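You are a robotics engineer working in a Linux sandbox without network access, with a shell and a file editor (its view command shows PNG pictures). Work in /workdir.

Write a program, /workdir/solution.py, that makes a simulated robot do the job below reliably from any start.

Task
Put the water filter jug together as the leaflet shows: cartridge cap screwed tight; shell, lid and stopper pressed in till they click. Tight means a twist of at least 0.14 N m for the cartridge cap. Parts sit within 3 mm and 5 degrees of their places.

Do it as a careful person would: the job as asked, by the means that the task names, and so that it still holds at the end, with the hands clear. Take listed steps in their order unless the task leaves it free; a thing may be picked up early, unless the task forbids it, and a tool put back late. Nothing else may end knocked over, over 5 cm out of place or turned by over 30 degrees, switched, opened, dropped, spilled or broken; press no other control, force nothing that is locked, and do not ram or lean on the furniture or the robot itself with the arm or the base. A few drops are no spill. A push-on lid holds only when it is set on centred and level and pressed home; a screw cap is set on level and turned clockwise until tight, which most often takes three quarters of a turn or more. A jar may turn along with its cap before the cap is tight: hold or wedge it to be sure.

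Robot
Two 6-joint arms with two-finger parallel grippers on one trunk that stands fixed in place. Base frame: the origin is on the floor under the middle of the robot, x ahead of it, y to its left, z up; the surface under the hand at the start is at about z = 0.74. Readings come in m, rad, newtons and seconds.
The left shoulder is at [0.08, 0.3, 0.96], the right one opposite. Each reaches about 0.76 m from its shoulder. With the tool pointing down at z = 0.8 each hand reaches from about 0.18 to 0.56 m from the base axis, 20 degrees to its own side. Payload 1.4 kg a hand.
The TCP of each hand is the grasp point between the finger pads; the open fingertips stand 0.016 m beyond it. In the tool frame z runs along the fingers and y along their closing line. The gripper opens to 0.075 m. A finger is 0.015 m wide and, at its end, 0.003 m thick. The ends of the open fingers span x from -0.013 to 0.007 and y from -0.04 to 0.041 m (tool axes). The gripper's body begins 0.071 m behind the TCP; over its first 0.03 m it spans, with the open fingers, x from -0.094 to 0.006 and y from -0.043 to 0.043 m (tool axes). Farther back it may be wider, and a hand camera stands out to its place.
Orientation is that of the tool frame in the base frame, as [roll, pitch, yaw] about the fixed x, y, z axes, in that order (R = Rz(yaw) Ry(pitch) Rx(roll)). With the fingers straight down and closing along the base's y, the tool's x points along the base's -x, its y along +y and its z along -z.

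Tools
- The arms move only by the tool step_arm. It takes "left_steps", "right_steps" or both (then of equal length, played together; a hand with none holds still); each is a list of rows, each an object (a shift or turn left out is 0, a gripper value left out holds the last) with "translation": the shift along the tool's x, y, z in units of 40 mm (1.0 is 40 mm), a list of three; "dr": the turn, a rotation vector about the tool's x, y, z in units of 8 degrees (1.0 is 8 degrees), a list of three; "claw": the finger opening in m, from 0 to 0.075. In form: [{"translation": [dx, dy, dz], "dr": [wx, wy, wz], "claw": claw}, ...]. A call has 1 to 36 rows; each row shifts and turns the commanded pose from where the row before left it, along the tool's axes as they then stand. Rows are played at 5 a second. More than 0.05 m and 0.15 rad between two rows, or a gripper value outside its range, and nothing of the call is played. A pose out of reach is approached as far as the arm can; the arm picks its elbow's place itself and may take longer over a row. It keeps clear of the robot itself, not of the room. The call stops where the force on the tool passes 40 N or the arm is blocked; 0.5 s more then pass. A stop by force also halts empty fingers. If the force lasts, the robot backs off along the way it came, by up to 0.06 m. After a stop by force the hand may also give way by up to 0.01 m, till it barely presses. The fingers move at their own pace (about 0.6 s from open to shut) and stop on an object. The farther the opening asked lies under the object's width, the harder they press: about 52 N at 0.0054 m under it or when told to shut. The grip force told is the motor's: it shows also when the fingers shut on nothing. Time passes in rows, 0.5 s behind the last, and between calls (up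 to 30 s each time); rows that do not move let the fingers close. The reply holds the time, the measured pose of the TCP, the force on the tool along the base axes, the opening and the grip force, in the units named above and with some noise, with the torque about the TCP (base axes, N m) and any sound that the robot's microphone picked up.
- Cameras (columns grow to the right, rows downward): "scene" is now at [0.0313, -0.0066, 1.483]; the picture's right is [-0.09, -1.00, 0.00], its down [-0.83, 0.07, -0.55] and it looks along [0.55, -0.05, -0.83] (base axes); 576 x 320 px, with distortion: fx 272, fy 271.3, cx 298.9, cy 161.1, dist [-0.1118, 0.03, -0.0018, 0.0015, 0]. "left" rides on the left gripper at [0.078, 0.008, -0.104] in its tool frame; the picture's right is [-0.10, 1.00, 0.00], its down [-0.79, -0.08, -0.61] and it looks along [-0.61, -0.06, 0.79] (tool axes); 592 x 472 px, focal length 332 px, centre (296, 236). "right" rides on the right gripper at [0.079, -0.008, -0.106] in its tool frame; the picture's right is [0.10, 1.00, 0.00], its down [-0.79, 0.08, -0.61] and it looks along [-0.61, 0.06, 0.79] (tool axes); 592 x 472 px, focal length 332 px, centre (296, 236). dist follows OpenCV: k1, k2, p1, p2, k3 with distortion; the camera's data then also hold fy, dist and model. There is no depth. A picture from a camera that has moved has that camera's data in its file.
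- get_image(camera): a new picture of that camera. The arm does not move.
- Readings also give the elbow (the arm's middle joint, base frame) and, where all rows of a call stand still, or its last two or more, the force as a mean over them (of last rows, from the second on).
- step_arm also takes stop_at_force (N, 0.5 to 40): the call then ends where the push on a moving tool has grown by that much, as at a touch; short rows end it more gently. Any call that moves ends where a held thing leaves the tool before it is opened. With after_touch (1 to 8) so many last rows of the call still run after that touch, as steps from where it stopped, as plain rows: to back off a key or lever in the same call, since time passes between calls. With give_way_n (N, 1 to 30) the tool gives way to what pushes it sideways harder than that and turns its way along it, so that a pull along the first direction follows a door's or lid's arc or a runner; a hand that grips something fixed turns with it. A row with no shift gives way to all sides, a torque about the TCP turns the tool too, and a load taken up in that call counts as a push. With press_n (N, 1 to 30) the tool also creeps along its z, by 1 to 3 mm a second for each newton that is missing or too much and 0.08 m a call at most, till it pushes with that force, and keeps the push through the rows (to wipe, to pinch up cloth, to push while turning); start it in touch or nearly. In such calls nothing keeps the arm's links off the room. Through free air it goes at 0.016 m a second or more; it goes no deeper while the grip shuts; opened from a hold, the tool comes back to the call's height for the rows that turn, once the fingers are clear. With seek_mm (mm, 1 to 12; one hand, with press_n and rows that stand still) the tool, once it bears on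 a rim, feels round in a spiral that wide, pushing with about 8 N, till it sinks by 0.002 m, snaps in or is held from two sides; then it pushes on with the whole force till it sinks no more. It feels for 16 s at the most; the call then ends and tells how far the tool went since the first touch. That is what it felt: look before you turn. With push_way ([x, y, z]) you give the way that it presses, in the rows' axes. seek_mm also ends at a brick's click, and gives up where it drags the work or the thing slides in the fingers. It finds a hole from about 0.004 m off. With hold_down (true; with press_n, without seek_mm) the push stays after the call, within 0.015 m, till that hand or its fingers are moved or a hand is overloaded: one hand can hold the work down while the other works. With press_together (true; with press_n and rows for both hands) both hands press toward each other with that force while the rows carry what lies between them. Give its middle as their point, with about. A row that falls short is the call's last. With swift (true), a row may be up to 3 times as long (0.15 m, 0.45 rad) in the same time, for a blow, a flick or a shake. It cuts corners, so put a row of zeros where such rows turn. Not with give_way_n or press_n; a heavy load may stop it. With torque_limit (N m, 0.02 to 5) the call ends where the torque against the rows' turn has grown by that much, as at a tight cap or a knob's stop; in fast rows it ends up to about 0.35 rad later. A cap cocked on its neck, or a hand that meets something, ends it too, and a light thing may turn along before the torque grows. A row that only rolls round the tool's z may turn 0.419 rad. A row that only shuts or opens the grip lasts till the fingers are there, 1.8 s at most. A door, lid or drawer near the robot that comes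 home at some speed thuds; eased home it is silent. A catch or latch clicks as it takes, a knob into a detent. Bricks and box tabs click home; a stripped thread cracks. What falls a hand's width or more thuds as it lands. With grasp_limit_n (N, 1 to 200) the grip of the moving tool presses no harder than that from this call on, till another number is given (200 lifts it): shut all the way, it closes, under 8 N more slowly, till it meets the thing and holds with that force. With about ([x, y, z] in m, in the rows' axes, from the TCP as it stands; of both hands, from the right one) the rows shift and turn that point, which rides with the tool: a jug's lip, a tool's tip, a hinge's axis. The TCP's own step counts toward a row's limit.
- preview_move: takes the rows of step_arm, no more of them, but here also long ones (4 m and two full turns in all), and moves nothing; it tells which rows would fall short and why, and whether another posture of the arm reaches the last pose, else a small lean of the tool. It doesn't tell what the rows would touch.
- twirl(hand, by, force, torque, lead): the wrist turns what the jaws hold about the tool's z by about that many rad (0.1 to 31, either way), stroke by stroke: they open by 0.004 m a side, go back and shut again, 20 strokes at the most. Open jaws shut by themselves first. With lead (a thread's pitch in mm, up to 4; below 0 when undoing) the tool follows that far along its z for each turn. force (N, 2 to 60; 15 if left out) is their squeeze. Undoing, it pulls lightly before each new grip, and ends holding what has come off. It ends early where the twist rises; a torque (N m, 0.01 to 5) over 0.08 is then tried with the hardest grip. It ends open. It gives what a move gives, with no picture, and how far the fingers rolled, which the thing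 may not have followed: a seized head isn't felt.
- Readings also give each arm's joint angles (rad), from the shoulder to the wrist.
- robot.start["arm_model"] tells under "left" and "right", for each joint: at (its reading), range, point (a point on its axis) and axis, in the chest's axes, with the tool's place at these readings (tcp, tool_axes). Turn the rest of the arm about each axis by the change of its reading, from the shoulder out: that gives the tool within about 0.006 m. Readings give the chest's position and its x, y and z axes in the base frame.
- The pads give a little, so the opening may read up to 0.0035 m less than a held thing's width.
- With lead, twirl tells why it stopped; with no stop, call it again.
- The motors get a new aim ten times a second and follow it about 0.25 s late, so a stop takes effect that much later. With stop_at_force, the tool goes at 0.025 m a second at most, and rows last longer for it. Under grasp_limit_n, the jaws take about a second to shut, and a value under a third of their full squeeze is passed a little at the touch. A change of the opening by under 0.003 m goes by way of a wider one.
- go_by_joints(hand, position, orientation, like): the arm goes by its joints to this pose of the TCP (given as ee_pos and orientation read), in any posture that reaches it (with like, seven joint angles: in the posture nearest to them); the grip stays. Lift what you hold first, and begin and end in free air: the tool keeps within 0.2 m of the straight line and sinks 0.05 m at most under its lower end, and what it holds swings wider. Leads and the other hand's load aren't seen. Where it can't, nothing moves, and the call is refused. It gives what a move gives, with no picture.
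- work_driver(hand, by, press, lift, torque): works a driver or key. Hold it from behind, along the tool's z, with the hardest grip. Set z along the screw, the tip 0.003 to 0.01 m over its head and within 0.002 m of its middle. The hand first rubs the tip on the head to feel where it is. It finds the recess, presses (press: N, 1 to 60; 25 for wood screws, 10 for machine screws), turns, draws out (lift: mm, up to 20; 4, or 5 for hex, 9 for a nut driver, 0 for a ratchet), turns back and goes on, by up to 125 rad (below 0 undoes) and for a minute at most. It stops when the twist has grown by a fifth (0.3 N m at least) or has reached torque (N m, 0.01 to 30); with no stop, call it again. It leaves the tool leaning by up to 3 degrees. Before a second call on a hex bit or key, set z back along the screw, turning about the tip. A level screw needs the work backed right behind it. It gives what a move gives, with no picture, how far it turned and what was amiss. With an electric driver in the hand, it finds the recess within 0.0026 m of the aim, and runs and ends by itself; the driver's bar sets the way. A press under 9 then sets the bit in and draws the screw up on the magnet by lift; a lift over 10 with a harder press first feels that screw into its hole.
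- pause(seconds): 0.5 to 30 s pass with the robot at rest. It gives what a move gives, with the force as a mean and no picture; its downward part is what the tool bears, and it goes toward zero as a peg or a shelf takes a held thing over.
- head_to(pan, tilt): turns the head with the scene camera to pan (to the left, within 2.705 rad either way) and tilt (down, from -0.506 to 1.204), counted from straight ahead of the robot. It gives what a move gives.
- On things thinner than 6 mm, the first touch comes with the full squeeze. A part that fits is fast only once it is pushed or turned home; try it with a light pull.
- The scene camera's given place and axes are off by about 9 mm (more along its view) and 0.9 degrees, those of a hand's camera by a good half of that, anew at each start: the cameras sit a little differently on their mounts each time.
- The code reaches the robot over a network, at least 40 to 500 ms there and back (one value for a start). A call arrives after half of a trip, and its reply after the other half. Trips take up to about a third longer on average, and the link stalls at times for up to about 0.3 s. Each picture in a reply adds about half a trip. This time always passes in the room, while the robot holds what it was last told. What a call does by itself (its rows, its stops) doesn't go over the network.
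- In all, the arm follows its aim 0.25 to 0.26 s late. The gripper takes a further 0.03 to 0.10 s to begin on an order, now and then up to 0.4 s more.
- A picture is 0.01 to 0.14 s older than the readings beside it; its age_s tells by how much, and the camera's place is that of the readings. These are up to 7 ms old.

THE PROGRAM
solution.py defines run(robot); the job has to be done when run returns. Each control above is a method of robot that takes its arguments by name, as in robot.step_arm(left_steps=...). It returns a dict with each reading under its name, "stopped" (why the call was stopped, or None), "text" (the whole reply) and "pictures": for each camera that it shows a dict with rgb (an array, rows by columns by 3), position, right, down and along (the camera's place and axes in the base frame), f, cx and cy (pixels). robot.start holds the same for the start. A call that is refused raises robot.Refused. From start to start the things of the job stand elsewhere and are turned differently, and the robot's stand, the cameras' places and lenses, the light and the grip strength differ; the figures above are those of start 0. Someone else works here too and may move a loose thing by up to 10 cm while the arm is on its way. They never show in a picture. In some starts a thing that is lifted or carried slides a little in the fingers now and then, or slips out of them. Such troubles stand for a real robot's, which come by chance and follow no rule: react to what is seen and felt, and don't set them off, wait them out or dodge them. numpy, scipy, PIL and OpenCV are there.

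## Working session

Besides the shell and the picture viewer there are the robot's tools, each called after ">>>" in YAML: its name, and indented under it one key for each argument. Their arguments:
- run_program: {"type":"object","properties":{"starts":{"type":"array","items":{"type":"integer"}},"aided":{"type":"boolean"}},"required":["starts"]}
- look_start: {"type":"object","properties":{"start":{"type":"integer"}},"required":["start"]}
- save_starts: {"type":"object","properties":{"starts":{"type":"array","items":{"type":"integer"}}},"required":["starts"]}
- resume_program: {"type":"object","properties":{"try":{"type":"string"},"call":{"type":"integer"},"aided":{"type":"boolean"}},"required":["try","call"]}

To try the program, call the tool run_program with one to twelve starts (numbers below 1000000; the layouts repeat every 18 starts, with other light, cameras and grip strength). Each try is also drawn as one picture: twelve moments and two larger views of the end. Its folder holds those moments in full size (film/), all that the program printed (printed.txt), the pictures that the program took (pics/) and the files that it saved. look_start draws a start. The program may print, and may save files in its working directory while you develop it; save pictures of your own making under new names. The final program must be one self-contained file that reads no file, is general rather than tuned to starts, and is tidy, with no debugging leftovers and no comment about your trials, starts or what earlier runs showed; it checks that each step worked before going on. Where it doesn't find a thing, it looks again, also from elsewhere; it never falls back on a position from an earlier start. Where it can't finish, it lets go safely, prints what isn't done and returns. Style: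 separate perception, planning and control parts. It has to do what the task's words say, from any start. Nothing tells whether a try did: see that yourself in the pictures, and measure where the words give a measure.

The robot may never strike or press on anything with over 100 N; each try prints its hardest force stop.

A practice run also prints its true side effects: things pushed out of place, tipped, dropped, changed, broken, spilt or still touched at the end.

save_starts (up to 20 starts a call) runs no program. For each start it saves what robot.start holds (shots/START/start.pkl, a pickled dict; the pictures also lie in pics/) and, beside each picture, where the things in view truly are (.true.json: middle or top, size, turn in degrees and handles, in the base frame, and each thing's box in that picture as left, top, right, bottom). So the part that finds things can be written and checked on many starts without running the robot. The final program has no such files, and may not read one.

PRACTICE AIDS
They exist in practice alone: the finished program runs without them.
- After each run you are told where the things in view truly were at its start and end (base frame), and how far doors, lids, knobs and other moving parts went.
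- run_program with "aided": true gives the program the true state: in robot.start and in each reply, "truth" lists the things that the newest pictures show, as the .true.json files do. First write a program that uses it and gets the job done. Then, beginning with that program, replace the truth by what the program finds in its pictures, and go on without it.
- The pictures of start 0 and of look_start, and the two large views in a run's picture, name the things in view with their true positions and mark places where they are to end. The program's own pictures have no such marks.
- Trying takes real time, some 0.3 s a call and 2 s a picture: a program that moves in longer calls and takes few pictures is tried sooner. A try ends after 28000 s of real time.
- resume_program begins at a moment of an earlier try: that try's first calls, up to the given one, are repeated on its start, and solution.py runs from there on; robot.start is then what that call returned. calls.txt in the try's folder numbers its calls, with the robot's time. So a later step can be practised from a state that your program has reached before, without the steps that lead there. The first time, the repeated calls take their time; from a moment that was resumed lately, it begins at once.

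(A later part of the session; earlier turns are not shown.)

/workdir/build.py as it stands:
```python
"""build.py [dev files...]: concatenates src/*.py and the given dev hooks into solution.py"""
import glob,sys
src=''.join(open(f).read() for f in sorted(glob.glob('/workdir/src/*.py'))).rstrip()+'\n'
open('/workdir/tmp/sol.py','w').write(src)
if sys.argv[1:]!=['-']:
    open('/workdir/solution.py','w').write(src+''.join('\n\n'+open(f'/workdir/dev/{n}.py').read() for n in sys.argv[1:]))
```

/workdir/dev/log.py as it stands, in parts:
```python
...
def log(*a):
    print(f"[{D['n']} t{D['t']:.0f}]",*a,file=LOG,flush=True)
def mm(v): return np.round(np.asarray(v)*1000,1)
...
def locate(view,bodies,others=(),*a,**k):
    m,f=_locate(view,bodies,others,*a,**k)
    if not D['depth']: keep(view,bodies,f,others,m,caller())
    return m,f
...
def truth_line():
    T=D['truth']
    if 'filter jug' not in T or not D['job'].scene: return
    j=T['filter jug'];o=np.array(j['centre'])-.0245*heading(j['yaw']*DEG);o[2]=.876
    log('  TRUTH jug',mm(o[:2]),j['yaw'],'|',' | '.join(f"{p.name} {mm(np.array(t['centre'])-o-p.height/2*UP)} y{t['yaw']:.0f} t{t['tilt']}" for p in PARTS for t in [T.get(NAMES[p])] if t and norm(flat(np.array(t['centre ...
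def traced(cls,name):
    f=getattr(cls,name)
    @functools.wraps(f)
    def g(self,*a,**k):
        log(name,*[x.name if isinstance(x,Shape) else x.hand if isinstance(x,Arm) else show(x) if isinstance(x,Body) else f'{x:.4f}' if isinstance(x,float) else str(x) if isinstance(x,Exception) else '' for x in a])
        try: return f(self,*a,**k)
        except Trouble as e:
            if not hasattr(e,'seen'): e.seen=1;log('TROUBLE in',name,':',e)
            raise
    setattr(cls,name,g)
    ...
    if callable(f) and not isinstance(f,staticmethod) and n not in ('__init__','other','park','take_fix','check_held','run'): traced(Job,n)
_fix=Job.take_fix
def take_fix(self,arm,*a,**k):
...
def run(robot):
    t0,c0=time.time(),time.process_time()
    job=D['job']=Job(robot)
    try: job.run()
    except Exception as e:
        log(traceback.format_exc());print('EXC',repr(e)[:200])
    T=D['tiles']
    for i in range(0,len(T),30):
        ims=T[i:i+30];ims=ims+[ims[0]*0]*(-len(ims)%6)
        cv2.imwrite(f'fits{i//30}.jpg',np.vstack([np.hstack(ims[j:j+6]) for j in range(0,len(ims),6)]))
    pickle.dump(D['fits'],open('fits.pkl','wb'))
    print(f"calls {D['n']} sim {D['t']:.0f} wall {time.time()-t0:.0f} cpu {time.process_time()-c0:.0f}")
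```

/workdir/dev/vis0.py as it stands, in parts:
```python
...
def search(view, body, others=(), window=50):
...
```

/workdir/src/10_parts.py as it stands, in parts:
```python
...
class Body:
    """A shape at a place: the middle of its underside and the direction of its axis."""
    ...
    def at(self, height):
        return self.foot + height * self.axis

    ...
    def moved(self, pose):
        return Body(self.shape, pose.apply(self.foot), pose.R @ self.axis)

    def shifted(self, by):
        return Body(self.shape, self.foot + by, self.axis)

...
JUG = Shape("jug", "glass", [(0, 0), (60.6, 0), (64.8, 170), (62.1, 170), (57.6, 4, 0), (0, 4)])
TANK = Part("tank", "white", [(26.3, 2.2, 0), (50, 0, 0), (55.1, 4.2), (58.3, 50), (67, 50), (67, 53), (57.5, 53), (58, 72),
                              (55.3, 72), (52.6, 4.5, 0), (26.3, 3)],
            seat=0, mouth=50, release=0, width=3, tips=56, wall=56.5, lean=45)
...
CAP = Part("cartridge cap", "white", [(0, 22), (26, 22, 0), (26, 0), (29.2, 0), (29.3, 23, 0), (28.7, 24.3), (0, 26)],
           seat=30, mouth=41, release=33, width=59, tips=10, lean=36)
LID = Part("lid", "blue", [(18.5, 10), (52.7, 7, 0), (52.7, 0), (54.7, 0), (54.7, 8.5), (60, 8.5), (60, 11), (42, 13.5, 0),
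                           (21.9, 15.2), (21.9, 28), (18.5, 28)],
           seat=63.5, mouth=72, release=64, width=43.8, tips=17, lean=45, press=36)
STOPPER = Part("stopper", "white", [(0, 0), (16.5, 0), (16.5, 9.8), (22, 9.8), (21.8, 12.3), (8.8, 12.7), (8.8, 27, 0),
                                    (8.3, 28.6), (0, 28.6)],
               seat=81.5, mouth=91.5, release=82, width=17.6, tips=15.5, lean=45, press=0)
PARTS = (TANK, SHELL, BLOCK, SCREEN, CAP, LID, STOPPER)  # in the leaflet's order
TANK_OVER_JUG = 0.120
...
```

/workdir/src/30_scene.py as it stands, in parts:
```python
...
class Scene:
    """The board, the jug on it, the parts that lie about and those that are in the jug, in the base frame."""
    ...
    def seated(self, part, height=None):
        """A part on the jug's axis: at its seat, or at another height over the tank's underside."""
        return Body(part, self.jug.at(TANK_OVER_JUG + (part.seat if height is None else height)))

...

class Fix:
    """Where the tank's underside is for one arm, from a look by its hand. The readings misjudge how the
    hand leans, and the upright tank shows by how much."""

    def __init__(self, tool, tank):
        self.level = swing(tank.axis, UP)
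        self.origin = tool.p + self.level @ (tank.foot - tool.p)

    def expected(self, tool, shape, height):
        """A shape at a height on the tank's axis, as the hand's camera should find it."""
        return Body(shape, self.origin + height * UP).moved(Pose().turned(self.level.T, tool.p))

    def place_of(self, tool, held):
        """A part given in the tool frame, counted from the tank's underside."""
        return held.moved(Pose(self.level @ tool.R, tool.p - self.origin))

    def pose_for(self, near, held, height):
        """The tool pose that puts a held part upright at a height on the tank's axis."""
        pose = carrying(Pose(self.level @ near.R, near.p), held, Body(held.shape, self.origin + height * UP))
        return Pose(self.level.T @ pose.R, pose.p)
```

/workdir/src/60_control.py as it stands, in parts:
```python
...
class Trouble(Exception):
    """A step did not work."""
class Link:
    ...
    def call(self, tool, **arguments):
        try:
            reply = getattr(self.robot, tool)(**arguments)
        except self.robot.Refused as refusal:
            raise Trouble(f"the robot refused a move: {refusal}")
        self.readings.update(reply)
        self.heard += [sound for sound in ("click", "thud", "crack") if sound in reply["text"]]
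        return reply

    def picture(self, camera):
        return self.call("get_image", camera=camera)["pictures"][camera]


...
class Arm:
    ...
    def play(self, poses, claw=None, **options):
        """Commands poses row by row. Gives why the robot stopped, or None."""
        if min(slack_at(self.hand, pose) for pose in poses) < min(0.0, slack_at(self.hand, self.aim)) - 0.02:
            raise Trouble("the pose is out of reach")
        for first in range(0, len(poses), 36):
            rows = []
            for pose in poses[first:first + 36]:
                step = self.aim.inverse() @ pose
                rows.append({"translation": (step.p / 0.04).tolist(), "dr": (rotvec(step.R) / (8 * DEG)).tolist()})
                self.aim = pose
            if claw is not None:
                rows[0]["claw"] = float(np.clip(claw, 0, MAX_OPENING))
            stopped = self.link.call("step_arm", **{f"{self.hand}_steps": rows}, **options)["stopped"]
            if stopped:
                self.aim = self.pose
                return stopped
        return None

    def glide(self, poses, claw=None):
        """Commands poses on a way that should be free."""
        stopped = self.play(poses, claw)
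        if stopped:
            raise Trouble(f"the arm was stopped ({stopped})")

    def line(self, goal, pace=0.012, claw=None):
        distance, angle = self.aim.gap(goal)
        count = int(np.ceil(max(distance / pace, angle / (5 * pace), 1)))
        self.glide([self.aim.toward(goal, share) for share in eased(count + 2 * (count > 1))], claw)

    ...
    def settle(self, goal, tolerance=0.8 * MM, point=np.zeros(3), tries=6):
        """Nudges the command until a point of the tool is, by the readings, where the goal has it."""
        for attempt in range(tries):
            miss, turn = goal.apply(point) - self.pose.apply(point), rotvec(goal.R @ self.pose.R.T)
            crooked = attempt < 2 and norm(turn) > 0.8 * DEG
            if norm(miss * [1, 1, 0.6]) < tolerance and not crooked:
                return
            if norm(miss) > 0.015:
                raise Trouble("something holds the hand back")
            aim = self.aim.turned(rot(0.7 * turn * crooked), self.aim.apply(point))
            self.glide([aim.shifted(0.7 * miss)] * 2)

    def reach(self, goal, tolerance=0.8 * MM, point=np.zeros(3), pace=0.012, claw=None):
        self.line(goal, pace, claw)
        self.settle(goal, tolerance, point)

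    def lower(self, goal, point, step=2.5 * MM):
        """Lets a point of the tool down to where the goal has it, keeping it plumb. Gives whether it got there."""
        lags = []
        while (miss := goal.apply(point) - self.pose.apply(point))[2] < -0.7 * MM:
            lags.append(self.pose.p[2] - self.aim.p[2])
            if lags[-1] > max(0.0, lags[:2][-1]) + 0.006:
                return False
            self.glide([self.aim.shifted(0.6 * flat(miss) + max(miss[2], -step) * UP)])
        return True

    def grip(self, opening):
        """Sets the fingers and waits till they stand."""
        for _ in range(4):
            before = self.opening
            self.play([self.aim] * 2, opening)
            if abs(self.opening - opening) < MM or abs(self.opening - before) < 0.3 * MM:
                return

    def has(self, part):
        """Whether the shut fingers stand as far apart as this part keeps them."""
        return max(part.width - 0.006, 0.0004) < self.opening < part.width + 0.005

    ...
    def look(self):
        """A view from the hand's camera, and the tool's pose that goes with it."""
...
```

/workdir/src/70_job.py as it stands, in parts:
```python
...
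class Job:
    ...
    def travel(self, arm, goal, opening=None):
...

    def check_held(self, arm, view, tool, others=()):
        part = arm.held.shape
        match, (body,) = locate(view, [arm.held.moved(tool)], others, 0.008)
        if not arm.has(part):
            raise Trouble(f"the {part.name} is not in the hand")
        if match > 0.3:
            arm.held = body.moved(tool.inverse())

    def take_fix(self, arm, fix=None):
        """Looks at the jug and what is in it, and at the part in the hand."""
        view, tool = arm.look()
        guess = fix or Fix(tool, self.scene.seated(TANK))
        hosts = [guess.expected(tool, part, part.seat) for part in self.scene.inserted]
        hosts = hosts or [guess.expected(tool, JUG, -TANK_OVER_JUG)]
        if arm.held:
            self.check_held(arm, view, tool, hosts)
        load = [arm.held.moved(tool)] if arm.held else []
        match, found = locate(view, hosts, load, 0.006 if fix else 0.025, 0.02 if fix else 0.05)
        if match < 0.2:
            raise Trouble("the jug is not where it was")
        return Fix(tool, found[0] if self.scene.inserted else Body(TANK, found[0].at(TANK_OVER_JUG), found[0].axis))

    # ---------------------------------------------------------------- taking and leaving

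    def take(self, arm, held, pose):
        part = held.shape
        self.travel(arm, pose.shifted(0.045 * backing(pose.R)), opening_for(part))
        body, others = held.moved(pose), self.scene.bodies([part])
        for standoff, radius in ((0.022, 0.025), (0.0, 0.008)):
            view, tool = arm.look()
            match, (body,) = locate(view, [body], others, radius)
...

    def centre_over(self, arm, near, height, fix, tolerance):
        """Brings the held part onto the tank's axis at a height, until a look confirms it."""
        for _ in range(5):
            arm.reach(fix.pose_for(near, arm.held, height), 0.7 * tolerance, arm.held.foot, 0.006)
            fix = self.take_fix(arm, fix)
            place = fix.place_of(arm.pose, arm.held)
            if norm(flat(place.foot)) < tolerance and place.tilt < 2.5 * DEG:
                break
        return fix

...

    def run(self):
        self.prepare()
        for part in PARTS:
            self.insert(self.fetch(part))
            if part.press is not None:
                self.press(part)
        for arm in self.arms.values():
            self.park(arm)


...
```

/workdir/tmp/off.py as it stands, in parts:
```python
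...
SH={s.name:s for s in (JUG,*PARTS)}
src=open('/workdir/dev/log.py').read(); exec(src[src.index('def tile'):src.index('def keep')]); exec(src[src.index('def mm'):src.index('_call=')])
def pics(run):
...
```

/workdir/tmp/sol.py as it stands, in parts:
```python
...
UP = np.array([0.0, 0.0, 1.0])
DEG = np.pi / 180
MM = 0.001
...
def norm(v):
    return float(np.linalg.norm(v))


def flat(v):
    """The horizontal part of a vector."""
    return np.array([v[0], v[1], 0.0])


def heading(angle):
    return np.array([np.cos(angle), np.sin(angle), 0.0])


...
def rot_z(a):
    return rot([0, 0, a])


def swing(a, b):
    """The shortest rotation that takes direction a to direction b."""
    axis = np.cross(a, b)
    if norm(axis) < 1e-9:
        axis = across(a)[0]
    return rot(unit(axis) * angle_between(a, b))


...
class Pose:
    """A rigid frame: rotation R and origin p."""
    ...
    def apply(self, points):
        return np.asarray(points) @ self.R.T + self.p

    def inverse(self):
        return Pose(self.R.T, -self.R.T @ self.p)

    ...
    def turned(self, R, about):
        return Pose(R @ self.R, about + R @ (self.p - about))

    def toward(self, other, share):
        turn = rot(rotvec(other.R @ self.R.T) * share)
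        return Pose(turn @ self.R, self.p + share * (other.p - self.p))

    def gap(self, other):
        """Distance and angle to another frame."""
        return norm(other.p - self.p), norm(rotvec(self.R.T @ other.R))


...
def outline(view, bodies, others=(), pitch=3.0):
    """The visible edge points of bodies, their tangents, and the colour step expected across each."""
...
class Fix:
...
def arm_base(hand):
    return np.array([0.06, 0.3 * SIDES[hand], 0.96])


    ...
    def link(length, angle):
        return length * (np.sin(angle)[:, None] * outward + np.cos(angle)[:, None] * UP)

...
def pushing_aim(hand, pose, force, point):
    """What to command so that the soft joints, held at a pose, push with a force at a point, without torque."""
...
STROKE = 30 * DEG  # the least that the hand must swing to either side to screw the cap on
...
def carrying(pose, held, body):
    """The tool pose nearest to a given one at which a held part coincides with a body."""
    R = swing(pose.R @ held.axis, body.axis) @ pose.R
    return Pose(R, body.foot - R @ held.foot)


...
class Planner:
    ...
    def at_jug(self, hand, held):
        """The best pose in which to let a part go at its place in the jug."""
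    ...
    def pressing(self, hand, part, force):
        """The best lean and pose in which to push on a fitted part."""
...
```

View /workdir/tmp/a.png

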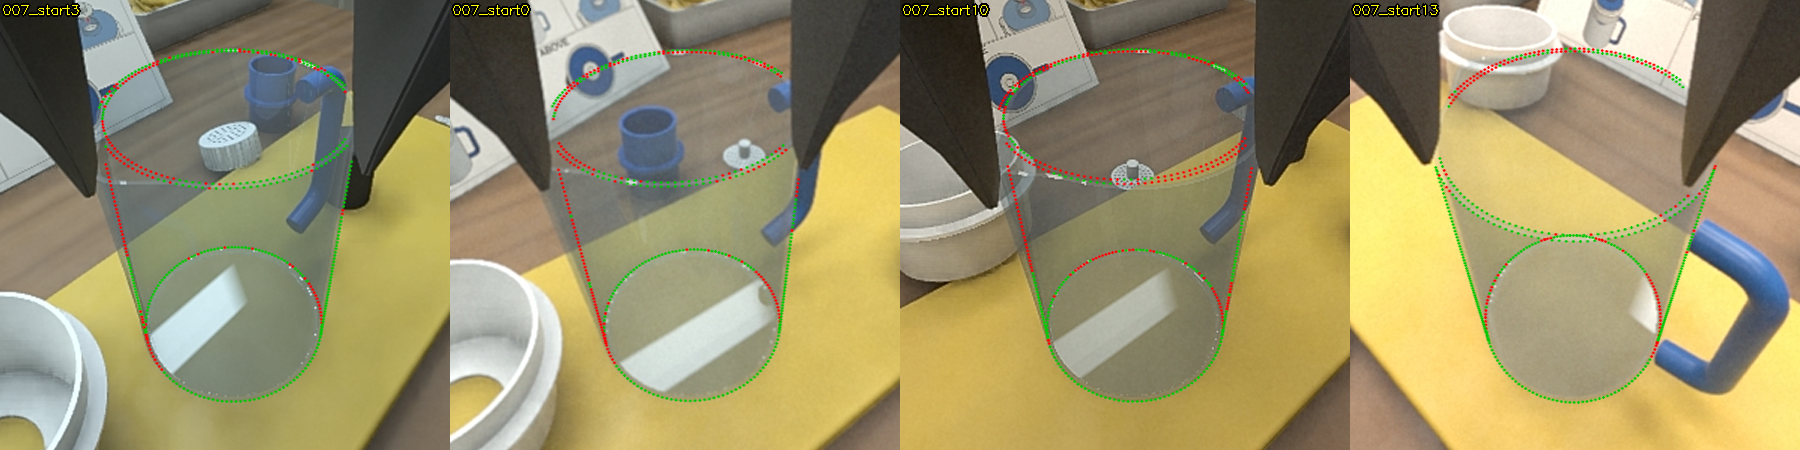

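```bash
cd /workdir/tmp && cat > lagfit.py <<'EOF'
import re,sys,numpy as np
np.set_printoptions(precision=1,suppress=True,linewidth=170)
for run in sys.argv[1:]:
  for h in 'lr':
    Q=[];DQ=[];N=[]
    for l in open(f'/workdir/runs/{run}/moves.txt'):
        if l.split()[2]!=h: continue
        Q.append(np.array(re.search(r' q \[([^\]]*)',l)[1].split(),float));DQ.append(np.array(re.search(r'dq \[([^\]]*)',l)[1].split(),float));N.append(int(l.split()[3]))
    Q,DQ,N=np.array(Q)*17.45,np.array(DQ),np.array(N)[1:]
    if len(Q)<15: continue
    d=np.diff(Q,axis=0);DQ=DQ[1:];ok=np.abs(DQ).max(1)<18
    for lab,lo,hi in (('big',25,1e9),('small',3,25)):
        f=lambda x:f'{x.mean():5.1f}±{x.std():3.1f}' if len(x) else '    -    '
        print(run,h,lab.ljust(5),' | '.join(f(DQ[ok&(d[:,j]>lo)&(d[:,j]<hi),j])+' '+f(DQ[ok&(d[:,j]<-lo)&(d[:,j]>-hi),j]) for j in range(6)))
EOF
python lagfit.py 007_start3 007_start0
```

```text
007_start3 l big     2.0±4.2  -7.0±1.0 |   4.7±4.2  -6.0±5.1 |   7.0±2.9  -6.5±6.8 |   2.8±7.9  -7.0±3.6 |  -0.5±1.5  -4.0±0.0 |   3.0±1.0   9.0±0.0
007_start3 l small   1.0±0.0   0.2±1.1 |   1.6±5.2  -7.0±7.6 |   1.5±6.8  -6.0±2.2 |   1.5±1.5  -5.6±3.0 |  -0.4±4.7  -4.3±6.1 |  -2.2±2.6  -0.3±1.7
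007_start3 r big     2.5±2.4  -5.2±3.3 |   4.6±3.3  -4.2±9.6 |   5.5±4.9  -3.1±7.7 |   4.3±6.7  -3.2±4.1 |   3.6±3.3  -5.0±3.0 |   6.0±3.6  -4.0±3.5
007_start3 r small   3.5±2.6   1.1±3.6 |   2.4±3.0  -0.7±6.6 |   5.5±6.9  -0.9±7.5 |   3.9±3.9  -1.6±6.9 |   0.9±4.6  -2.4±3.7 |   1.8±2.3  -1.5±3.3
007_start0 l big     1.3±2.9  -1.0±3.2 |   1.2±4.9  -6.5±5.2 |   4.0±5.8  -2.1±8.3 |   3.5±6.6  -5.2±5.2 |   1.0±5.2  -6.5±3.2 |  -0.2±4.5  -3.0±4.3
007_start0 l small   3.1±2.5   2.3±3.4 |   1.8±2.9  -4.8±5.0 |   4.8±6.3  -4.7±7.8 |   2.9±6.9  -3.6±5.0 |  -5.4±5.6  -5.8±4.9 |  -2.2±3.3  -2.0±0.0
007_start0 r big     1.3±3.0  -2.8±2.5 |   4.3±3.5  -6.4±7.1 |   0.7±5.9  -3.4±4.9 |   3.9±3.1  -4.1±4.4 |   4.0±1.9  -3.0±5.2 |   2.0±2.7  -1.8±3.4
007_start0 r small  -0.8±1.5  -2.2±0.7 |   3.9±4.0   0.2±9.2 |  -1.0±6.4  -5.3±6.5 |   1.4±5.3  -4.4±5.5 |   2.4±1.8   0.8±2.9 |   1.6±1.4  -1.5±2.2
```

```bash
cd /workdir && python - <<'EOF'
p='src/30_scene.py'; s=open(p).read()
a=s.index('class Fix:')
s=s[:a]+'''class Fix:
    """Where the fitted tank's underside is for one arm, from a look by its hand. The readings misjudge how
    the hand leans, and the upright tank shows by how much."""

    def __init__(self, tool, tank):
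        level = swing(tank.axis, UP)
        self.origin = tool.p + level @ (tank.foot - tool.p)
        self.skew = Pose(tool.R.T @ level @ tool.R)

    def expected(self, tool, shape, height):
        """A shape at a height on the tank's axis, as the hand's camera should find it."""
        return Body(shape, self.origin + height * UP).moved(tool @ (tool @ self.skew).inverse())

    def place_of(self, tool, held):
        """A part given in the tool frame, counted from the tank's underside."""
        return held.moved(tool @ self.skew).shifted(-self.origin)

    def pose_for(self, near, held, height):
        """The tool pose that puts a held part upright at a height on the tank's axis."""
        return carrying(near @ self.skew, held, Body(held.shape, self.origin + height * UP)) @ self.skew.inverse()


'''
open(p,'w').write(s)

p='src/60_control.py'; s=open(p).read()
s=s.replace('''self.heard += [sound for sound in ("click", "thud", "crack") if sound in reply["text"]]''','''self.heard += [line for line in reply["text"].splitlines() if line.startswith("heard")]''')
s=s.replace('''    def picture(self, camera):''','''    def clicked(self):
        return any("snap" in sound or "click" in sound for sound in self.heard)

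    def picture(self, camera):''')
s=s.replace('''        for first in range(0, len(poses), 36):''','''        poses = [a.toward(b, (i + 1) / count) for a, b in zip([self.aim, *poses], poses)
                 for count in [1 + int(max(np.divide(a.gap(b), (0.045, 0.14))))] for i in range(count)]
        for first in range(0, len(poses), 36):''')
s=s.replace("norm(miss * [1, 1, 0.6])","norm(miss * [1, 1, 0.5])")
open(p,'w').write(s)

p='src/70_job.py'; s=open(p).read()
a=s.index('    def check_held'); b=s.index('    # ---------------------------------------------------------------- taking')
s=s[:a]+'''    def check_held(self, arm, view, tool, others=()):
        """Sees how the part lies in the fingers by now."""
        part, expected = arm.held.shape, [arm.held.moved(tool)]
        if not arm.has(part):
            raise Trouble(f"the {part.name} is not in the hand")
        if len(outline(view, expected, others)[0]) > 0.5 * len(outline(view, expected)[0]):
            match, (body,) = locate(view, expected, others, 0.008)
            if match > 0.3:
                arm.held = body.moved(tool.inverse())

    def take_fix(self, arm, fix=None):
        """Looks at the jug and what is in it, and at the part in the hand."""
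        view, tool = arm.look()
        guess = fix or Fix(tool, self.scene.seated(TANK))
        bodies = [guess.expected(tool, part, part.seat) for part in self.scene.inserted]
        host, *others = bodies or [guess.expected(tool, JUG, -TANK_OVER_JUG)]
        if arm.held:
            self.check_held(arm, view, tool, bodies)
            others.append(arm.held.moved(tool))
        match, (host,) = locate(view, [host], others, 0.006 if fix else 0.02, 0.02 if fix else 0.05)
        if match < 0.2:
            raise Trouble("the jug is not where it was")
        return Fix(tool, host if bodies else Body(TANK, host.at(TANK_OVER_JUG), host.axis))

'''+s[b:]
a=s.index('    def centre_over'); b=s.index('    def run(self)')
s=s[:a]+'''    def hover(self, arm, pose):
        """Brings the held part over the jug. The tank would hide the jug, so the arm looks from beside it."""
        aside = Pose().turned(rot_z(0.2 * arm.held.foot[1] / TANK.wall), arm_base(arm.hand))
        self.travel(arm, aside @ pose)
        fix = self.take_fix(arm)
        arm.line(fix.pose_for(pose, arm.held, fix.place_of(pose, arm.held).foot[2]))
        return fix

    def enter(self, arm, near, fix):
        """Gets the held part past the rim that it has to go through or over."""
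        part = arm.held.shape
        for attempt in range(6):
            arm.reach(fix.pose_for(near, arm.held, part.mouth + 0.009), 1.5 * MM, arm.held.foot, 0.008)
            if part is not TANK:
                fix = self.take_fix(arm, fix)
                arm.lower(fix.pose_for(near, arm.held, part.mouth + 0.003), arm.held.foot)
                arm.steady(fix.pose_for(near, arm.held, part.mouth + 0.003), arm.held.foot)
            goal = fix.pose_for(near, arm.held, max(part.mouth - 0.006, part.release))
            if arm.lower(goal, arm.held.foot):
                return fix
            self.take_fix(arm, fix)
            if attempt and arm.rub(goal, arm.held.foot):
                return fix
        raise Trouble(f"the {part.name} does not go in")

    def insert(self, arm):
        part = arm.held.shape
        cost, near = self.planner.at_jug(arm.hand, arm.held)
        if not np.isfinite(cost):
            raise Trouble(f"the {part.name} can't be put in as it is held")
        rise = (max(TANK.height * (part is not TANK), part.mouth) + 0.025 - part.release) * UP
        self.link.heard.clear()
        fix = self.enter(arm, near, self.hover(arm, near.shifted(rise)))
        arm.lower(fix.pose_for(near, arm.held, part.release), arm.held.foot, 6 * MM)
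        if part is CAP:
            self.screw(arm, fix)
        self.let_go(arm, part.width + 0.008)
        self.scene.inserted.append(part)
        arm.line(arm.aim.shifted(rise))
        self.take_fix(arm)

    def press(self, part):
        options = [(*self.planner.pressing(hand, part, 25), arm) for hand, arm in self.arms.items()]
        cost, touching, near, arm = min(options, key=lambda option: option[0])
        self.travel(arm, near.shifted(0.06 * UP), part.press)
        fix = self.take_fix(arm)
        arm.reach(fix.pose_for(near, touching, part.seat + 0.012), 1.5 * MM, touching.top)
        fix = self.take_fix(arm, fix)
        arm.lower(fix.pose_for(near, touching, part.seat - 0.003), touching.top)
        pose = arm.pose
        for force in range(4, 31, 2):
            arm.play([pushing_aim(arm.hand, pose, -force * UP, pose.apply(touching.top))])
            if self.link.clicked():
                break
        arm.line(pose, 0.02)
        arm.line(pose.shifted(0.06 * UP))
        self.take_fix(arm, fix)

    def screw(self, arm, fix):
        middle, held = arm.pose, arm.held
        for stroke in range(9):
            start = arm.pose
            centre = start.apply(held.centre)
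            span = STROKE * (2 if stroke else 1)
            angles = np.linspace(0, -span, 1 + round(span / (5 * DEG)))[1:]
            for chunk in [[0], *angles.reshape(-1, 3)]:
                arm.play([pushing_aim(arm.hand, start.turned(rot_z(angle), centre), -5 * UP, centre) for angle in chunk])
            arm.play([arm.pose])
            self.let_go(arm, CAP.width + 0.009)
            arm.reach(fix.pose_for(middle.turned(rot_z(STROKE), centre), held, fix.place_of(arm.pose, held).foot[2]), MM)
            fix = self.take_fix(arm, fix)
            arm.grip(0)

'''+s[b:]
open(p,'w').write(s)

p='src/60_control.py'; s=open(p).read()
a=s.index('    def lower('); b=s.index('    def grip(')
s=s[:a]+'''    def miss(self, goal, point):
        return goal.apply(point) - self.pose.apply(point)

    def steady(self, goal, point, tolerance=0.4 * MM):
        """Brings a point of the tool plumb over where the goal has it."""
        for _ in range(5):
            miss = flat(self.miss(goal, point))
            if norm(miss) < tolerance:
                return
            self.glide([self.aim.shifted(0.7 * miss)])

    def lower(self, goal, point, step=2.5 * MM):
        """Lets a point of the tool down to where the goal has it, keeping it plumb. Gives whether it got there."""
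        lags = []
        while (miss := self.miss(goal, point))[2] < -0.7 * MM:
            lags.append(self.pose.p[2] - self.aim.p[2])
            if lags[-1] > np.clip(lags[0], 0, 0.003) + 0.006:
                return False
            self.glide([self.aim.shifted(0.6 * flat(miss) + max(miss[2], -step) * UP)])
        return True

    def rub(self, goal, point):
        """Circles on the rim that the held part bears on. Gives whether it then sank to the goal."""
        middle = self.aim
        for radius in (3 * MM, 5 * MM, 7 * MM):
            self.glide([middle.shifted(radius * heading(angle)) for angle in np.arange(14) * np.pi / 6] + [middle])
            if self.miss(goal, point)[2] > -3 * MM:
                return self.lower(goal, point)
        return False

'''+s[b:]
open(p,'w').write(s)

p='dev/log.py'; s=open(p).read()
s=s.replace('''        try: return f(self,*a,**k)
''','''        if name in ('fetch','insert','press','screw','finish','fit','recover'): snapshot(self)
        try: return f(self,*a,**k)
''')
s=s.replace('''def traced(''','''def snapshot(job):
    B=lambda b:b and (b.shape.name,b.foot.tolist(),b.axis.tolist())
    Q=lambda p:(p.R.tolist(),p.p.tolist());S=job.scene
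    if not S: return
    D.setdefault('states',{})[D['n']]=dict(arms={h:(Q(a.aim),B(a.held),Q(a.stated_mount),Q(a.mount)) for h,a in job.arms.items()},board=Q(S.board),jug=B(S.jug),loose=[B(b) for b in S.loose.values()],inserted=[p.name for p in S.inserted],readings={k:np.asarray(v).tolist() for k,v in job.link.readings.items() if k.startswith(('left_','right_'))},n=D['n'])
def restore(job,st):
    SH={s.name:s for s in (JUG,*PARTS)};B=lambda b:b and Body(SH[b[0]],b[1],b[2])
    for h,(aim,held,sm,m) in st['arms'].items():
        a=job.arms[h];a.aim,a.held,a.stated_mount,a.mount=Pose(*aim),B(held),Pose(*sm),Pose(*m)
    S=job.scene=Scene(Pose(*st['board']));S.jug=B(st['jug']);S.loose={SH[b[0]]:B(b) for b in st['loose']};S.inserted=[SH[n] for n in st['inserted']]
    job.planner=Planner(S);D['n']=st['n']
def traced(''')
s=s.replace('''    job=D['job']=Job(robot)
    try: job.run()''','''    if 'STATE' in globals(): robot.start={**STATE['readings'],**robot.start}
    job=D['job']=Job(robot)
    try:
        if 'STATE' in globals(): restore(job,STATE);resumed(job)
        else: job.run()''')
s=s.replace("    pickle.dump(D['fits']","    pickle.dump(D.get('states'),open('states.pkl','wb'))\n    pickle.dump(D['fits']")
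s=s.replace("_fix=Job.take_fix","""_lower=Arm.lower
def lower(self,goal,point,*a,**k):
    m0=self.miss(goal,point);r=_lower(self,goal,point,*a,**k);log('  lower',r,'miss',mm(m0),'->',mm(self.miss(goal,point)));return r
Arm.lower=lower
traced(Arm,'rub')
_fix=Job.take_fix""")
open(p,'w').write(s)
EOF
cat > dev/exp_clear.py <<'EOF'
_let=Job.let_go
def let_go(self,arm,opening):
    if arm.held and arm.held.shape is TANK and arm.pose.p[2]>.9 and abs(self.scene.jug.foot[1]-.04)<.02:
        mid=arm.aim.shifted(.004*UP)
        for a in (0,np.pi,np.pi/2,-np.pi/2):
            arm.line(mid.shifted(.009*heading(a)),.004);arm.look();log('CLEARANCE',a,mm(arm.pose.p));truth_line()
        arm.line(mid.shifted(-.004*UP))
    return _let(self,arm,opening)
Job.let_go=let_go
_enter=Job.enter
def enter(self,arm,near,fix):
    try: return _enter(self,arm,near,fix)
    except Trouble:
        if arm.held.shape not in (CAP,LID,STOPPER): raise
        return fix
Job.enter=enter
EOF
python build.py truthscene log aided exp_clear
```

```text
(no output)
```

>>> run_program:
  starts: [3,10,13,12,16,5]
  aided: true

```text
start 3: the program ran to its end; ended at 39 s after 28 calls; force stops 0; side effects: filter funnel is still touched; picture: runs/008_start3/film.png
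truly, at the start (base frame, m): filter tank middle [0.422, 0.145, 0.792], turned -90.0 degrees; carbon block middle [0.401, -0.169, 0.787], turned 15.0 degrees; filter screen middle [0.378, -0.362, 0.757], turned -70.0 degrees; cartridge shell middle [0.542, -0.237, 0.777], turned 36.0 degrees; cartridge cap middle [0.525, -0.15, 0.762], turned 92.0 degrees; tank lid middle [0.32, 0.324, 0.766], turned -58.0 degrees; filler stopper middle [0.464, 0.337, 0.761], turned 121.0 degrees; filter jug middle [0.392, -0.035, 0.841], turned -90.0 degrees; filter board middle [0.392, -0.01, 0.748], turned -90.0 degrees; red napkin middle [0.653, 0.462, 0.775], its own corners [[0.611, 0.451, 0.753], [0.702, 0.397, 0.746], [0.78, 0.463, 0.763], [0.607, 0.568, 0.745]], 40% lying open; blue tea towel middle [0.707, 0.494, 0.759], its own corners [[0.594, 0.541, 0.747], [0.7, 0.498, 0.745], [0.86, 0.429, 0.746], [0.702, 0.374, 0.745]], 23% lying open; linen basket middle [0.727, 0.473, 0.772], turned 0.0 degrees; green dish cloth middle [0.789, 0.477, 0.772], its own corners [[0.716, 0.391, 0.755], [0.86, 0.402, 0.745], [0.81, 0.47, 0.803], [0.697, 0.542, 0.805]], 32% lying open; filter leaflet middle [0.749, 0.024, 0.873], turned -89.0 degrees
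truly, at the end (base frame, m): filter tank middle [0.326, -0.065, 0.977], turned -111.0 degrees; carbon block middle [0.401, -0.169, 0.787], turned 16.0 degrees; filter screen middle [0.378, -0.362, 0.757], turned -70.0 degrees; cartridge shell middle [0.542, -0.237, 0.777], turned 36.0 degrees; cartridge cap middle [0.525, -0.15, 0.762], turned 92.0 degrees; tank lid middle [0.32, 0.324, 0.766], turned -58.0 degrees; filler stopper middle [0.464, 0.337, 0.761], turned 121.0 degrees; filter jug middle [0.392, -0.035, 0.841], turned -90.0 degrees; filter board middle [0.392, -0.01, 0.748], turned -90.0 degrees; filter leaflet middle [0.749, 0.024, 0.873], turned -89.0 degrees
EXC AttributeError("'Fix' object has no attribute 'level'")
calls 28 sim 39 wall 49 cpu 4

start 10: the program ran to its end; ended at 42 s after 27 calls; force stops 0; side effects: filter funnel is still touched; picture: runs/008_start10/film.png
truly, at the start (base frame, m): filter tank middle [0.548, 0.097, 0.785], turned 95.0 degrees; carbon block middle [0.448, -0.199, 0.787], turned 93.0 degrees; filter screen middle [0.525, -0.066, 0.75], turned -131.0 degrees; cartridge shell middle [0.318, -0.161, 0.793], turned -166.0 degrees; cartridge cap middle [0.534, -0.264, 0.753], turned 134.0 degrees; tank lid middle [0.316, 0.35, 0.768], turned 87.0 degrees; filler stopper middle [0.441, 0.409, 0.754], turned 62.0 degrees; filter jug middle [0.392, 0.015, 0.841], turned -90.0 degrees; filter board middle [0.392, 0.04, 0.748], turned -90.0 degrees; red napkin middle [0.653, 0.512, 0.775], its own corners [[0.611, 0.501, 0.753], [0.702, 0.447, 0.746], [0.78, 0.513, 0.763], [0.607, 0.618, 0.745]], 40% lying open; linen basket middle [0.727, 0.523, 0.772], turned 0.0 degrees; filter leaflet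 middle [0.761, 0.072, 0.873], turned -81.0 degrees
truly, at the end (base frame, m): filter tank middle [0.545, 0.097, 0.814], turned 96.0 degrees; carbon block middle [0.448, -0.199, 0.787], turned 93.0 degrees; filter screen middle [0.525, -0.066, 0.75], turned -131.0 degrees; cartridge shell middle [0.318, -0.161, 0.793], turned -166.0 degrees; cartridge cap middle [0.534, -0.264, 0.753], turned 134.0 degrees; tank lid middle [0.316, 0.35, 0.768], turned 87.0 degrees; filter jug middle [0.392, 0.015, 0.841], turned -90.0 degrees; filter leaflet middle [0.761, 0.072, 0.873], turned -81.0 degrees; filter board middle [0.392, 0.04, 0.748], turned -90.0 degrees; linen basket middle [0.727, 0.523, 0.772], turned 0.0 degrees
EXC Trouble('the tank is not in the hand')
calls 27 sim 41 wall 47 cpu 3

start 13: the program ran to its end; ended at 49 s after 29 calls; force stops 0; side effects: filter funnel is still touched; picture: runs/008_start13/film.png
truly, at the start (base frame, m): filter tank middle [0.547, 0.182, 0.785], turned 180.0 degrees; carbon block middle [0.558, -0.184, 0.771], turned -50.0 degrees; filter screen middle [0.253, -0.326, 0.75], turned 86.0 degrees; cartridge shell middle [0.295, -0.421, 0.777], turned 127.0 degrees; cartridge cap middle [0.478, -0.33, 0.769], turned 73.0 degrees; tank lid middle [0.277, 0.262, 0.764], turned 92.0 degrees; filler stopper middle [0.256, 0.053, 0.754], turned -134.0 degrees; filter jug middle [0.392, -0.085, 0.841], turned -90.0 degrees; filter board middle [0.392, -0.06, 0.748], turned -90.0 degrees; red napkin middle [0.653, 0.412, 0.775], its own corners [[0.611, 0.401, 0.753], [0.702, 0.347, 0.746], [0.78, 0.413, 0.763], [0.607, 0.518, 0.745]], 40% lying open; blue tea towel middle [0.707, 0.444, 0.759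], its own corners [[0.594, 0.491, 0.747], [0.7, 0.448, 0.745], [0.86, 0.379, 0.746], [0.702, 0.324, 0.745]], 23% lying open; linen basket middle [0.727, 0.423, 0.772], turned 0.0 degrees; green dish cloth middle [0.789, 0.427, 0.772], its own corners [[0.716, 0.341, 0.755], [0.86, 0.352, 0.745], [0.81, 0.42, 0.803], [0.697, 0.492, 0.805]], 32% lying open; filter leaflet middle [0.751, 0.038, 0.873], turned -93.0 degrees
truly, at the end (base frame, m): filter tank middle [0.332, -0.104, 0.973], turned 135.0 degrees; carbon block middle [0.558, -0.184, 0.771], turned -50.0 degrees; filter screen middle [0.253, -0.326, 0.75], turned 86.0 degrees; cartridge shell middle [0.295, -0.421, 0.777], turned 127.0 degrees; cartridge cap middle [0.478, -0.33, 0.769], turned 73.0 degrees; tank lid middle [0.277, 0.262, 0.764], turned 92.0 degrees; filler stopper middle [0.256, 0.053, 0.754], turned -134.0 degrees; filter jug middle [0.392, -0.085, 0.841], turned -90.0 degrees; filter board middle [0.392, -0.06, 0.748], turned -90.0 degrees; filter leaflet middle [0.751, 0.038, 0.873], turned -93.0 degrees
EXC AttributeError("'Fix' object has no attribute 'level'")
calls 29 sim 49 wall 64 cpu 4

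start 12: the program ran to its end; ended at 42 s after 27 calls; force stops 0; side effects: filter funnel is still touched; picture: runs/008_start12/film.png
truly, at the start (base frame, m): filter tank middle [0.522, 0.145, 0.792], turned -90.0 degrees; carbon block middle [0.593, -0.317, 0.787], turned -113.0 degrees; filter screen middle [0.351, -0.08, 0.75], turned -127.0 degrees; cartridge shell middle [0.411, -0.223, 0.793], turned -4.0 degrees; cartridge cap middle [0.503, -0.315, 0.769], turned -135.0 degrees; tank lid middle [0.42, 0.332, 0.765], turned -64.0 degrees; filler stopper middle [0.627, 0.291, 0.754], turned 37.0 degrees; filter jug middle [0.492, -0.035, 0.841], turned -90.0 degrees; filter board middle [0.492, -0.01, 0.748], turned -90.0 degrees; red napkin middle [0.753, 0.462, 0.775], its own corners [[0.711, 0.451, 0.753], [0.802, 0.397, 0.746], [0.88, 0.463, 0.763], [0.707, 0.568, 0.745]], 40% lying open
truly, at the end (base frame, m): filter tank middle [0.421, -0.087, 0.979], turned -108.0 degrees; carbon block middle [0.593, -0.317, 0.787], turned -113.0 degrees; filter screen middle [0.351, -0.08, 0.75], turned -127.0 degrees; cartridge shell middle [0.411, -0.223, 0.793], turned -4.0 degrees; cartridge cap middle [0.503, -0.315, 0.769], turned -135.0 degrees; tank lid middle [0.42, 0.332, 0.765], turned -64.0 degrees; filter jug middle [0.492, -0.035, 0.841], turned -90.0 degrees; filter board middle [0.492, -0.01, 0.748], turned -90.0 degrees; filter leaflet middle [0.821, 0.015, 0.873], turned -78.0 degrees
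EXC AttributeError("'Fix' object has no attribute 'level'")
calls 27 sim 42 wall 57 cpu 4

start 16: the program ran to its end; ended at 40 s after 28 calls; force stops 0; side effects: filter funnel is still touched; picture: runs/008_start16/film.png
truly, at the start (base frame, m): filter tank middle [0.472, 0.295, 0.792], turned -90.0 degrees; carbon block middle [0.362, -0.056, 0.787], turned -40.0 degrees; filter screen middle [0.395, -0.221, 0.75], turned -168.0 degrees; cartridge shell middle [0.599, 0.19, 0.777], turned 125.0 degrees; cartridge cap middle [0.552, -0.2, 0.762], turned 110.0 degrees; tank lid middle [0.406, 0.453, 0.77], turned -107.0 degrees; filler stopper middle [0.577, 0.422, 0.754], turned 148.0 degrees; filter jug middle [0.442, 0.115, 0.841], turned -90.0 degrees; red napkin middle [0.703, 0.612, 0.775], its own corners [[0.661, 0.601, 0.753], [0.752, 0.547, 0.746], [0.83, 0.613, 0.763], [0.657, 0.718, 0.745]], 40% lying open
truly, at the end (base frame, m): filter tank middle [0.404, 0.076, 0.984], turned -115.0 degrees; carbon block middle [0.362, -0.056, 0.787], turned -40.0 degrees; filter screen middle [0.395, -0.221, 0.75], turned -168.0 degrees; cartridge shell middle [0.599, 0.19, 0.777], turned 125.0 degrees; cartridge cap middle [0.552, -0.2, 0.762], turned 110.0 degrees; tank lid middle [0.406, 0.453, 0.77], turned -107.0 degrees; filler stopper middle [0.577, 0.422, 0.754], turned 148.0 degrees; filter jug middle [0.442, 0.115, 0.841], turned -90.0 degrees; filter board middle [0.442, 0.14, 0.748], turned -90.0 degrees; filter leaflet middle [0.815, 0.216, 0.873], turned -90.0 degrees
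EXC AttributeError("'Fix' object has no attribute 'level'")
calls 28 sim 40 wall 59 cpu 4

start 5: the program ran to its end; ended at 38 s after 28 calls; force stops 0; side effects: filter funnel is still touched; picture: runs/008_start5/film.png
truly, at the start (base frame, m): filter tank middle [0.448, 0.192, 0.792], turned -84.0 degrees; carbon block middle [0.559, 0.057, 0.771], turned -125.0 degrees; filter screen middle [0.524, -0.087, 0.757], turned -176.0 degrees; cartridge shell middle [0.479, -0.373, 0.77], turned -173.0 degrees; cartridge cap middle [0.375, -0.27, 0.769], turned 6.0 degrees; tank lid middle [0.43, 0.365, 0.77], turned 64.0 degrees; filler stopper middle [0.254, 0.098, 0.754], turned 124.0 degrees; filter jug middle [0.392, 0.015, 0.841], turned -90.0 degrees; filter board middle [0.392, 0.04, 0.748], turned -90.0 degrees; red napkin middle [0.653, 0.512, 0.775], its own corners [[0.611, 0.501, 0.753], [0.702, 0.447, 0.746], [0.78, 0.513, 0.763], [0.607, 0.618, 0.745]], 40% lying open; blue tea towel middle [0.707, 0.544, 0.759], its own corners [[0.594, 0.591, 0.747], [0.7, 0.548, 0.745], [0.86, 0.479, 0.746], [0.702, 0.424, 0.745]], 23% lying open; filter leaflet middle [0.723, 0.042, 0.873], turned -96.0 degrees; linen basket middle [0.727, 0.523, 0.772], turned 0.0 degrees
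truly, at the end (base frame, m): filter tank middle [0.335, -0.017, 0.973], turned -107.0 degrees; carbon block middle [0.559, 0.057, 0.771], turned -125.0 degrees; filter screen middle [0.524, -0.087, 0.757], turned -176.0 degrees; cartridge shell middle [0.479, -0.373, 0.77], turned -173.0 degrees; cartridge cap middle [0.375, -0.27, 0.769], turned 6.0 degrees; tank lid middle [0.43, 0.365, 0.77], turned 64.0 degrees; filler stopper middle [0.254, 0.098, 0.754], turned 124.0 degrees; filter jug middle [0.413, 0.021, 0.841], turned -131.0 degrees; filter board middle [0.392, 0.04, 0.748], turned -90.0 degrees; filter leaflet middle [0.723, 0.042, 0.873], turned -96.0 degrees
EXC AttributeError("'Fix' object has no attribute 'level'")
calls 28 sim 38 wall 55 cpu 4
```

```bash
cd /workdir && for s in 3 10 13 12 16 5; do tail -1 runs/008_start$s/moves.txt | grep -o " w[0-9.]*"; ./lg 008_start$s 14 30 "find_jug|take_fix|check_held" | grep -v "File\|self"; done; ./mv_ 008_start5 17 30
```

```text
 w4.0
[14 t19] find_jug 0.54 jug c[397.7 -18.8 845.8] ax[-1.6 1 ] tilt1.8 moved [5.7 -8.8 4.8]
[26 t34] check_held 0.77 tank c[420.2 146.8 820.8] ax[-1.3 -2.8] tilt3.1 moved [-0.3 2 -2 ]
[28 t39] check_held 0.72 tank c[327 -70.1 981.5] ax[0.2 -1.1] tilt1.1 moved [0.1 0.1 -0.2]
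[28 t39] take_fix 0.49 jug c[399.1 -19.4 844.5] ax[-0.6 0.9] tilt1.1 moved [3.7 -2 3.5]
 w10.8
[14 t22] find_jug 0.43 jug c[398.8 30.8 847.1] ax[-2.2 0.4] tilt2.2 moved [6.8 -9.2 6.1]
 w2.6
[14 t20] find_jug 0.55 jug c[396.2 -62.3 839.6] ax[-0.4 1.1] tilt1.2 moved [4.2 -2.3 -1.4]
[27 t43] check_held 0.82 tank c[542.3 179.7 817.2] ax[9.2 0.3] tilt9.2 moved [-2.2 1.9 -1.4]
[29 t49] check_held 0.77 tank c[323.9 -112 981.3] ax[0.2 -0.9] tilt0.9 moved [0.1 0.1 -0.2]
[29 t49] take_fix 0.37 jug c[390.4 -85.5 841.4] ax[2.6 3.8] tilt4.6 moved [-5.3 -24.9 0.4]
 w3.4
[14 t21] find_jug 0.52 jug c[490 -19.3 842.3] ax[0.2 1.7] tilt1.7 moved [-2 -9.3 1.3]
[25 t36] check_held 0.69 tank c[516.6 146.4 819.5] ax[0.8 -1.1] tilt1.4 moved [0.6 1.1 -2.5]
[27 t42] check_held 0.67 tank c[418.7 -88.8 982.6] ax[0.6 -1.2] tilt1.3 moved [0 0.3 -0.4]
[27 t42] take_fix 0.41 jug c[491.4 -16.5 842.7] ax[0.5 0.9] tilt1.0 moved [1 0.3 1.7]
 w2.2
[14 t19] find_jug 0.49 jug c[436.7 142.9 835.7] ax[2.6 0.2] tilt2.6 moved [-5.3 2.9 -5.3]
[26 t35] check_held 0.81 tank c[465.1 295.4 816.8] ax[4 -1.8] tilt4.4 moved [-0.6 2.2 -2.7]
[28 t40] check_held 0.73 tank c[404.4 78.9 981.7] ax[0.9 -0.8] tilt1.2 moved [0 0.1 -0.2]
[28 t40] take_fix 0.39 jug c[436.2 144.5 833.3] ax[2.9 1.4] tilt3.2 moved [-4.3 1.2 -7.7]
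 w3.5
[14 t19] find_jug 0.41 jug c[399.3 19.3 857.3] ax[-2.1 2 ] tilt2.9 moved [7.3 -20.7 16.3]
[26 t33] check_held 0.69 tank c[448.2 191 830.1] ax[-2.6 -1.1] tilt2.8 moved [-0.8 1.7 -2.6]
[28 t38] check_held 0.68 tank c[335.6 -32.7 986 ] ax[-0.7 -0.8] tilt1.0 moved [0.1 0.2 0 ]
[28 t38] take_fix 0.22 jug c[371.7 13.5 856.6] ax[-0.6 2.2] tilt2.3 moved [-24.5 -8.8 15.6]
17 t24.0 l 5 p [443.3 247.1 851.2] lag [4.7 -4.9 21.8] [-2.5 -2.5 -0.2] F [1.4 -1.2 -1.3] T [1 5 1] w32.5 dq [6 -54 -10 15 -38 6]
19 t25.9 l 4 p [451.5 248 857.3] lag [0.8 -0.7 -0.1] [-0 0.2 -0.1] F [-1.3 -0.5 -0.4] T [2 2 4] w32.5 dq [-1 5 -7 5 -1 -1]
21 t27.7 l 4 p [457 246.8 842.7] lag [0.4 -0.2 -5.7] [-0.1 1 -0.2] F [-0.1 0.4 0.7] T [1 2 0] w32.5 dq [2 23 -13 6 -7 -3]
22 t28.6 l 2 p [456.4 247 836.2] lag [1.4 -0.5 -3.2] [-0.3 0.8 -0.3] F [-1.4 -0.4 -0.2] T [4 0 -2] w32.5 dq [3 19 -16 10 -11 -4]
23 t29.8 l 2 p [457.5 246.2 836.9] lag [0.3 0.3 -3.9] [0.2 1 -0.2] F [-0.6 0.3 2.2] T [-14 17 -1] w3.8 dq [1 19 -15 13 -1 -4]
24 t30.8 l 2 p [457.6 246.1 837 ] lag [0.2 0.4 -4 ] [0.3 0.9 -0.1] F [0.1 -0.7 2.1] T [-17 15 0] w3.8 dq [0 19 -15 13 2 -4]
25 t32.6 l 6 p [452.5 246.7 869.1] lag [5.3 -0.2 3.9] [-0 -0.5 -0 ] F [-0.2 1.1 -0.6] T [2 -5 -1] w3.5 dq [1 6 -22 7 0 -2]
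27 t37.6 l 20 p [361.7 16.8 1024.4] lag [2.5 -3.2 0.4] [-0.5 0.5 0 ] F [-1 3.2 -2 ] T [0 -2 -5] w3.5 dq [4 18 -26 9 -12 2]
```

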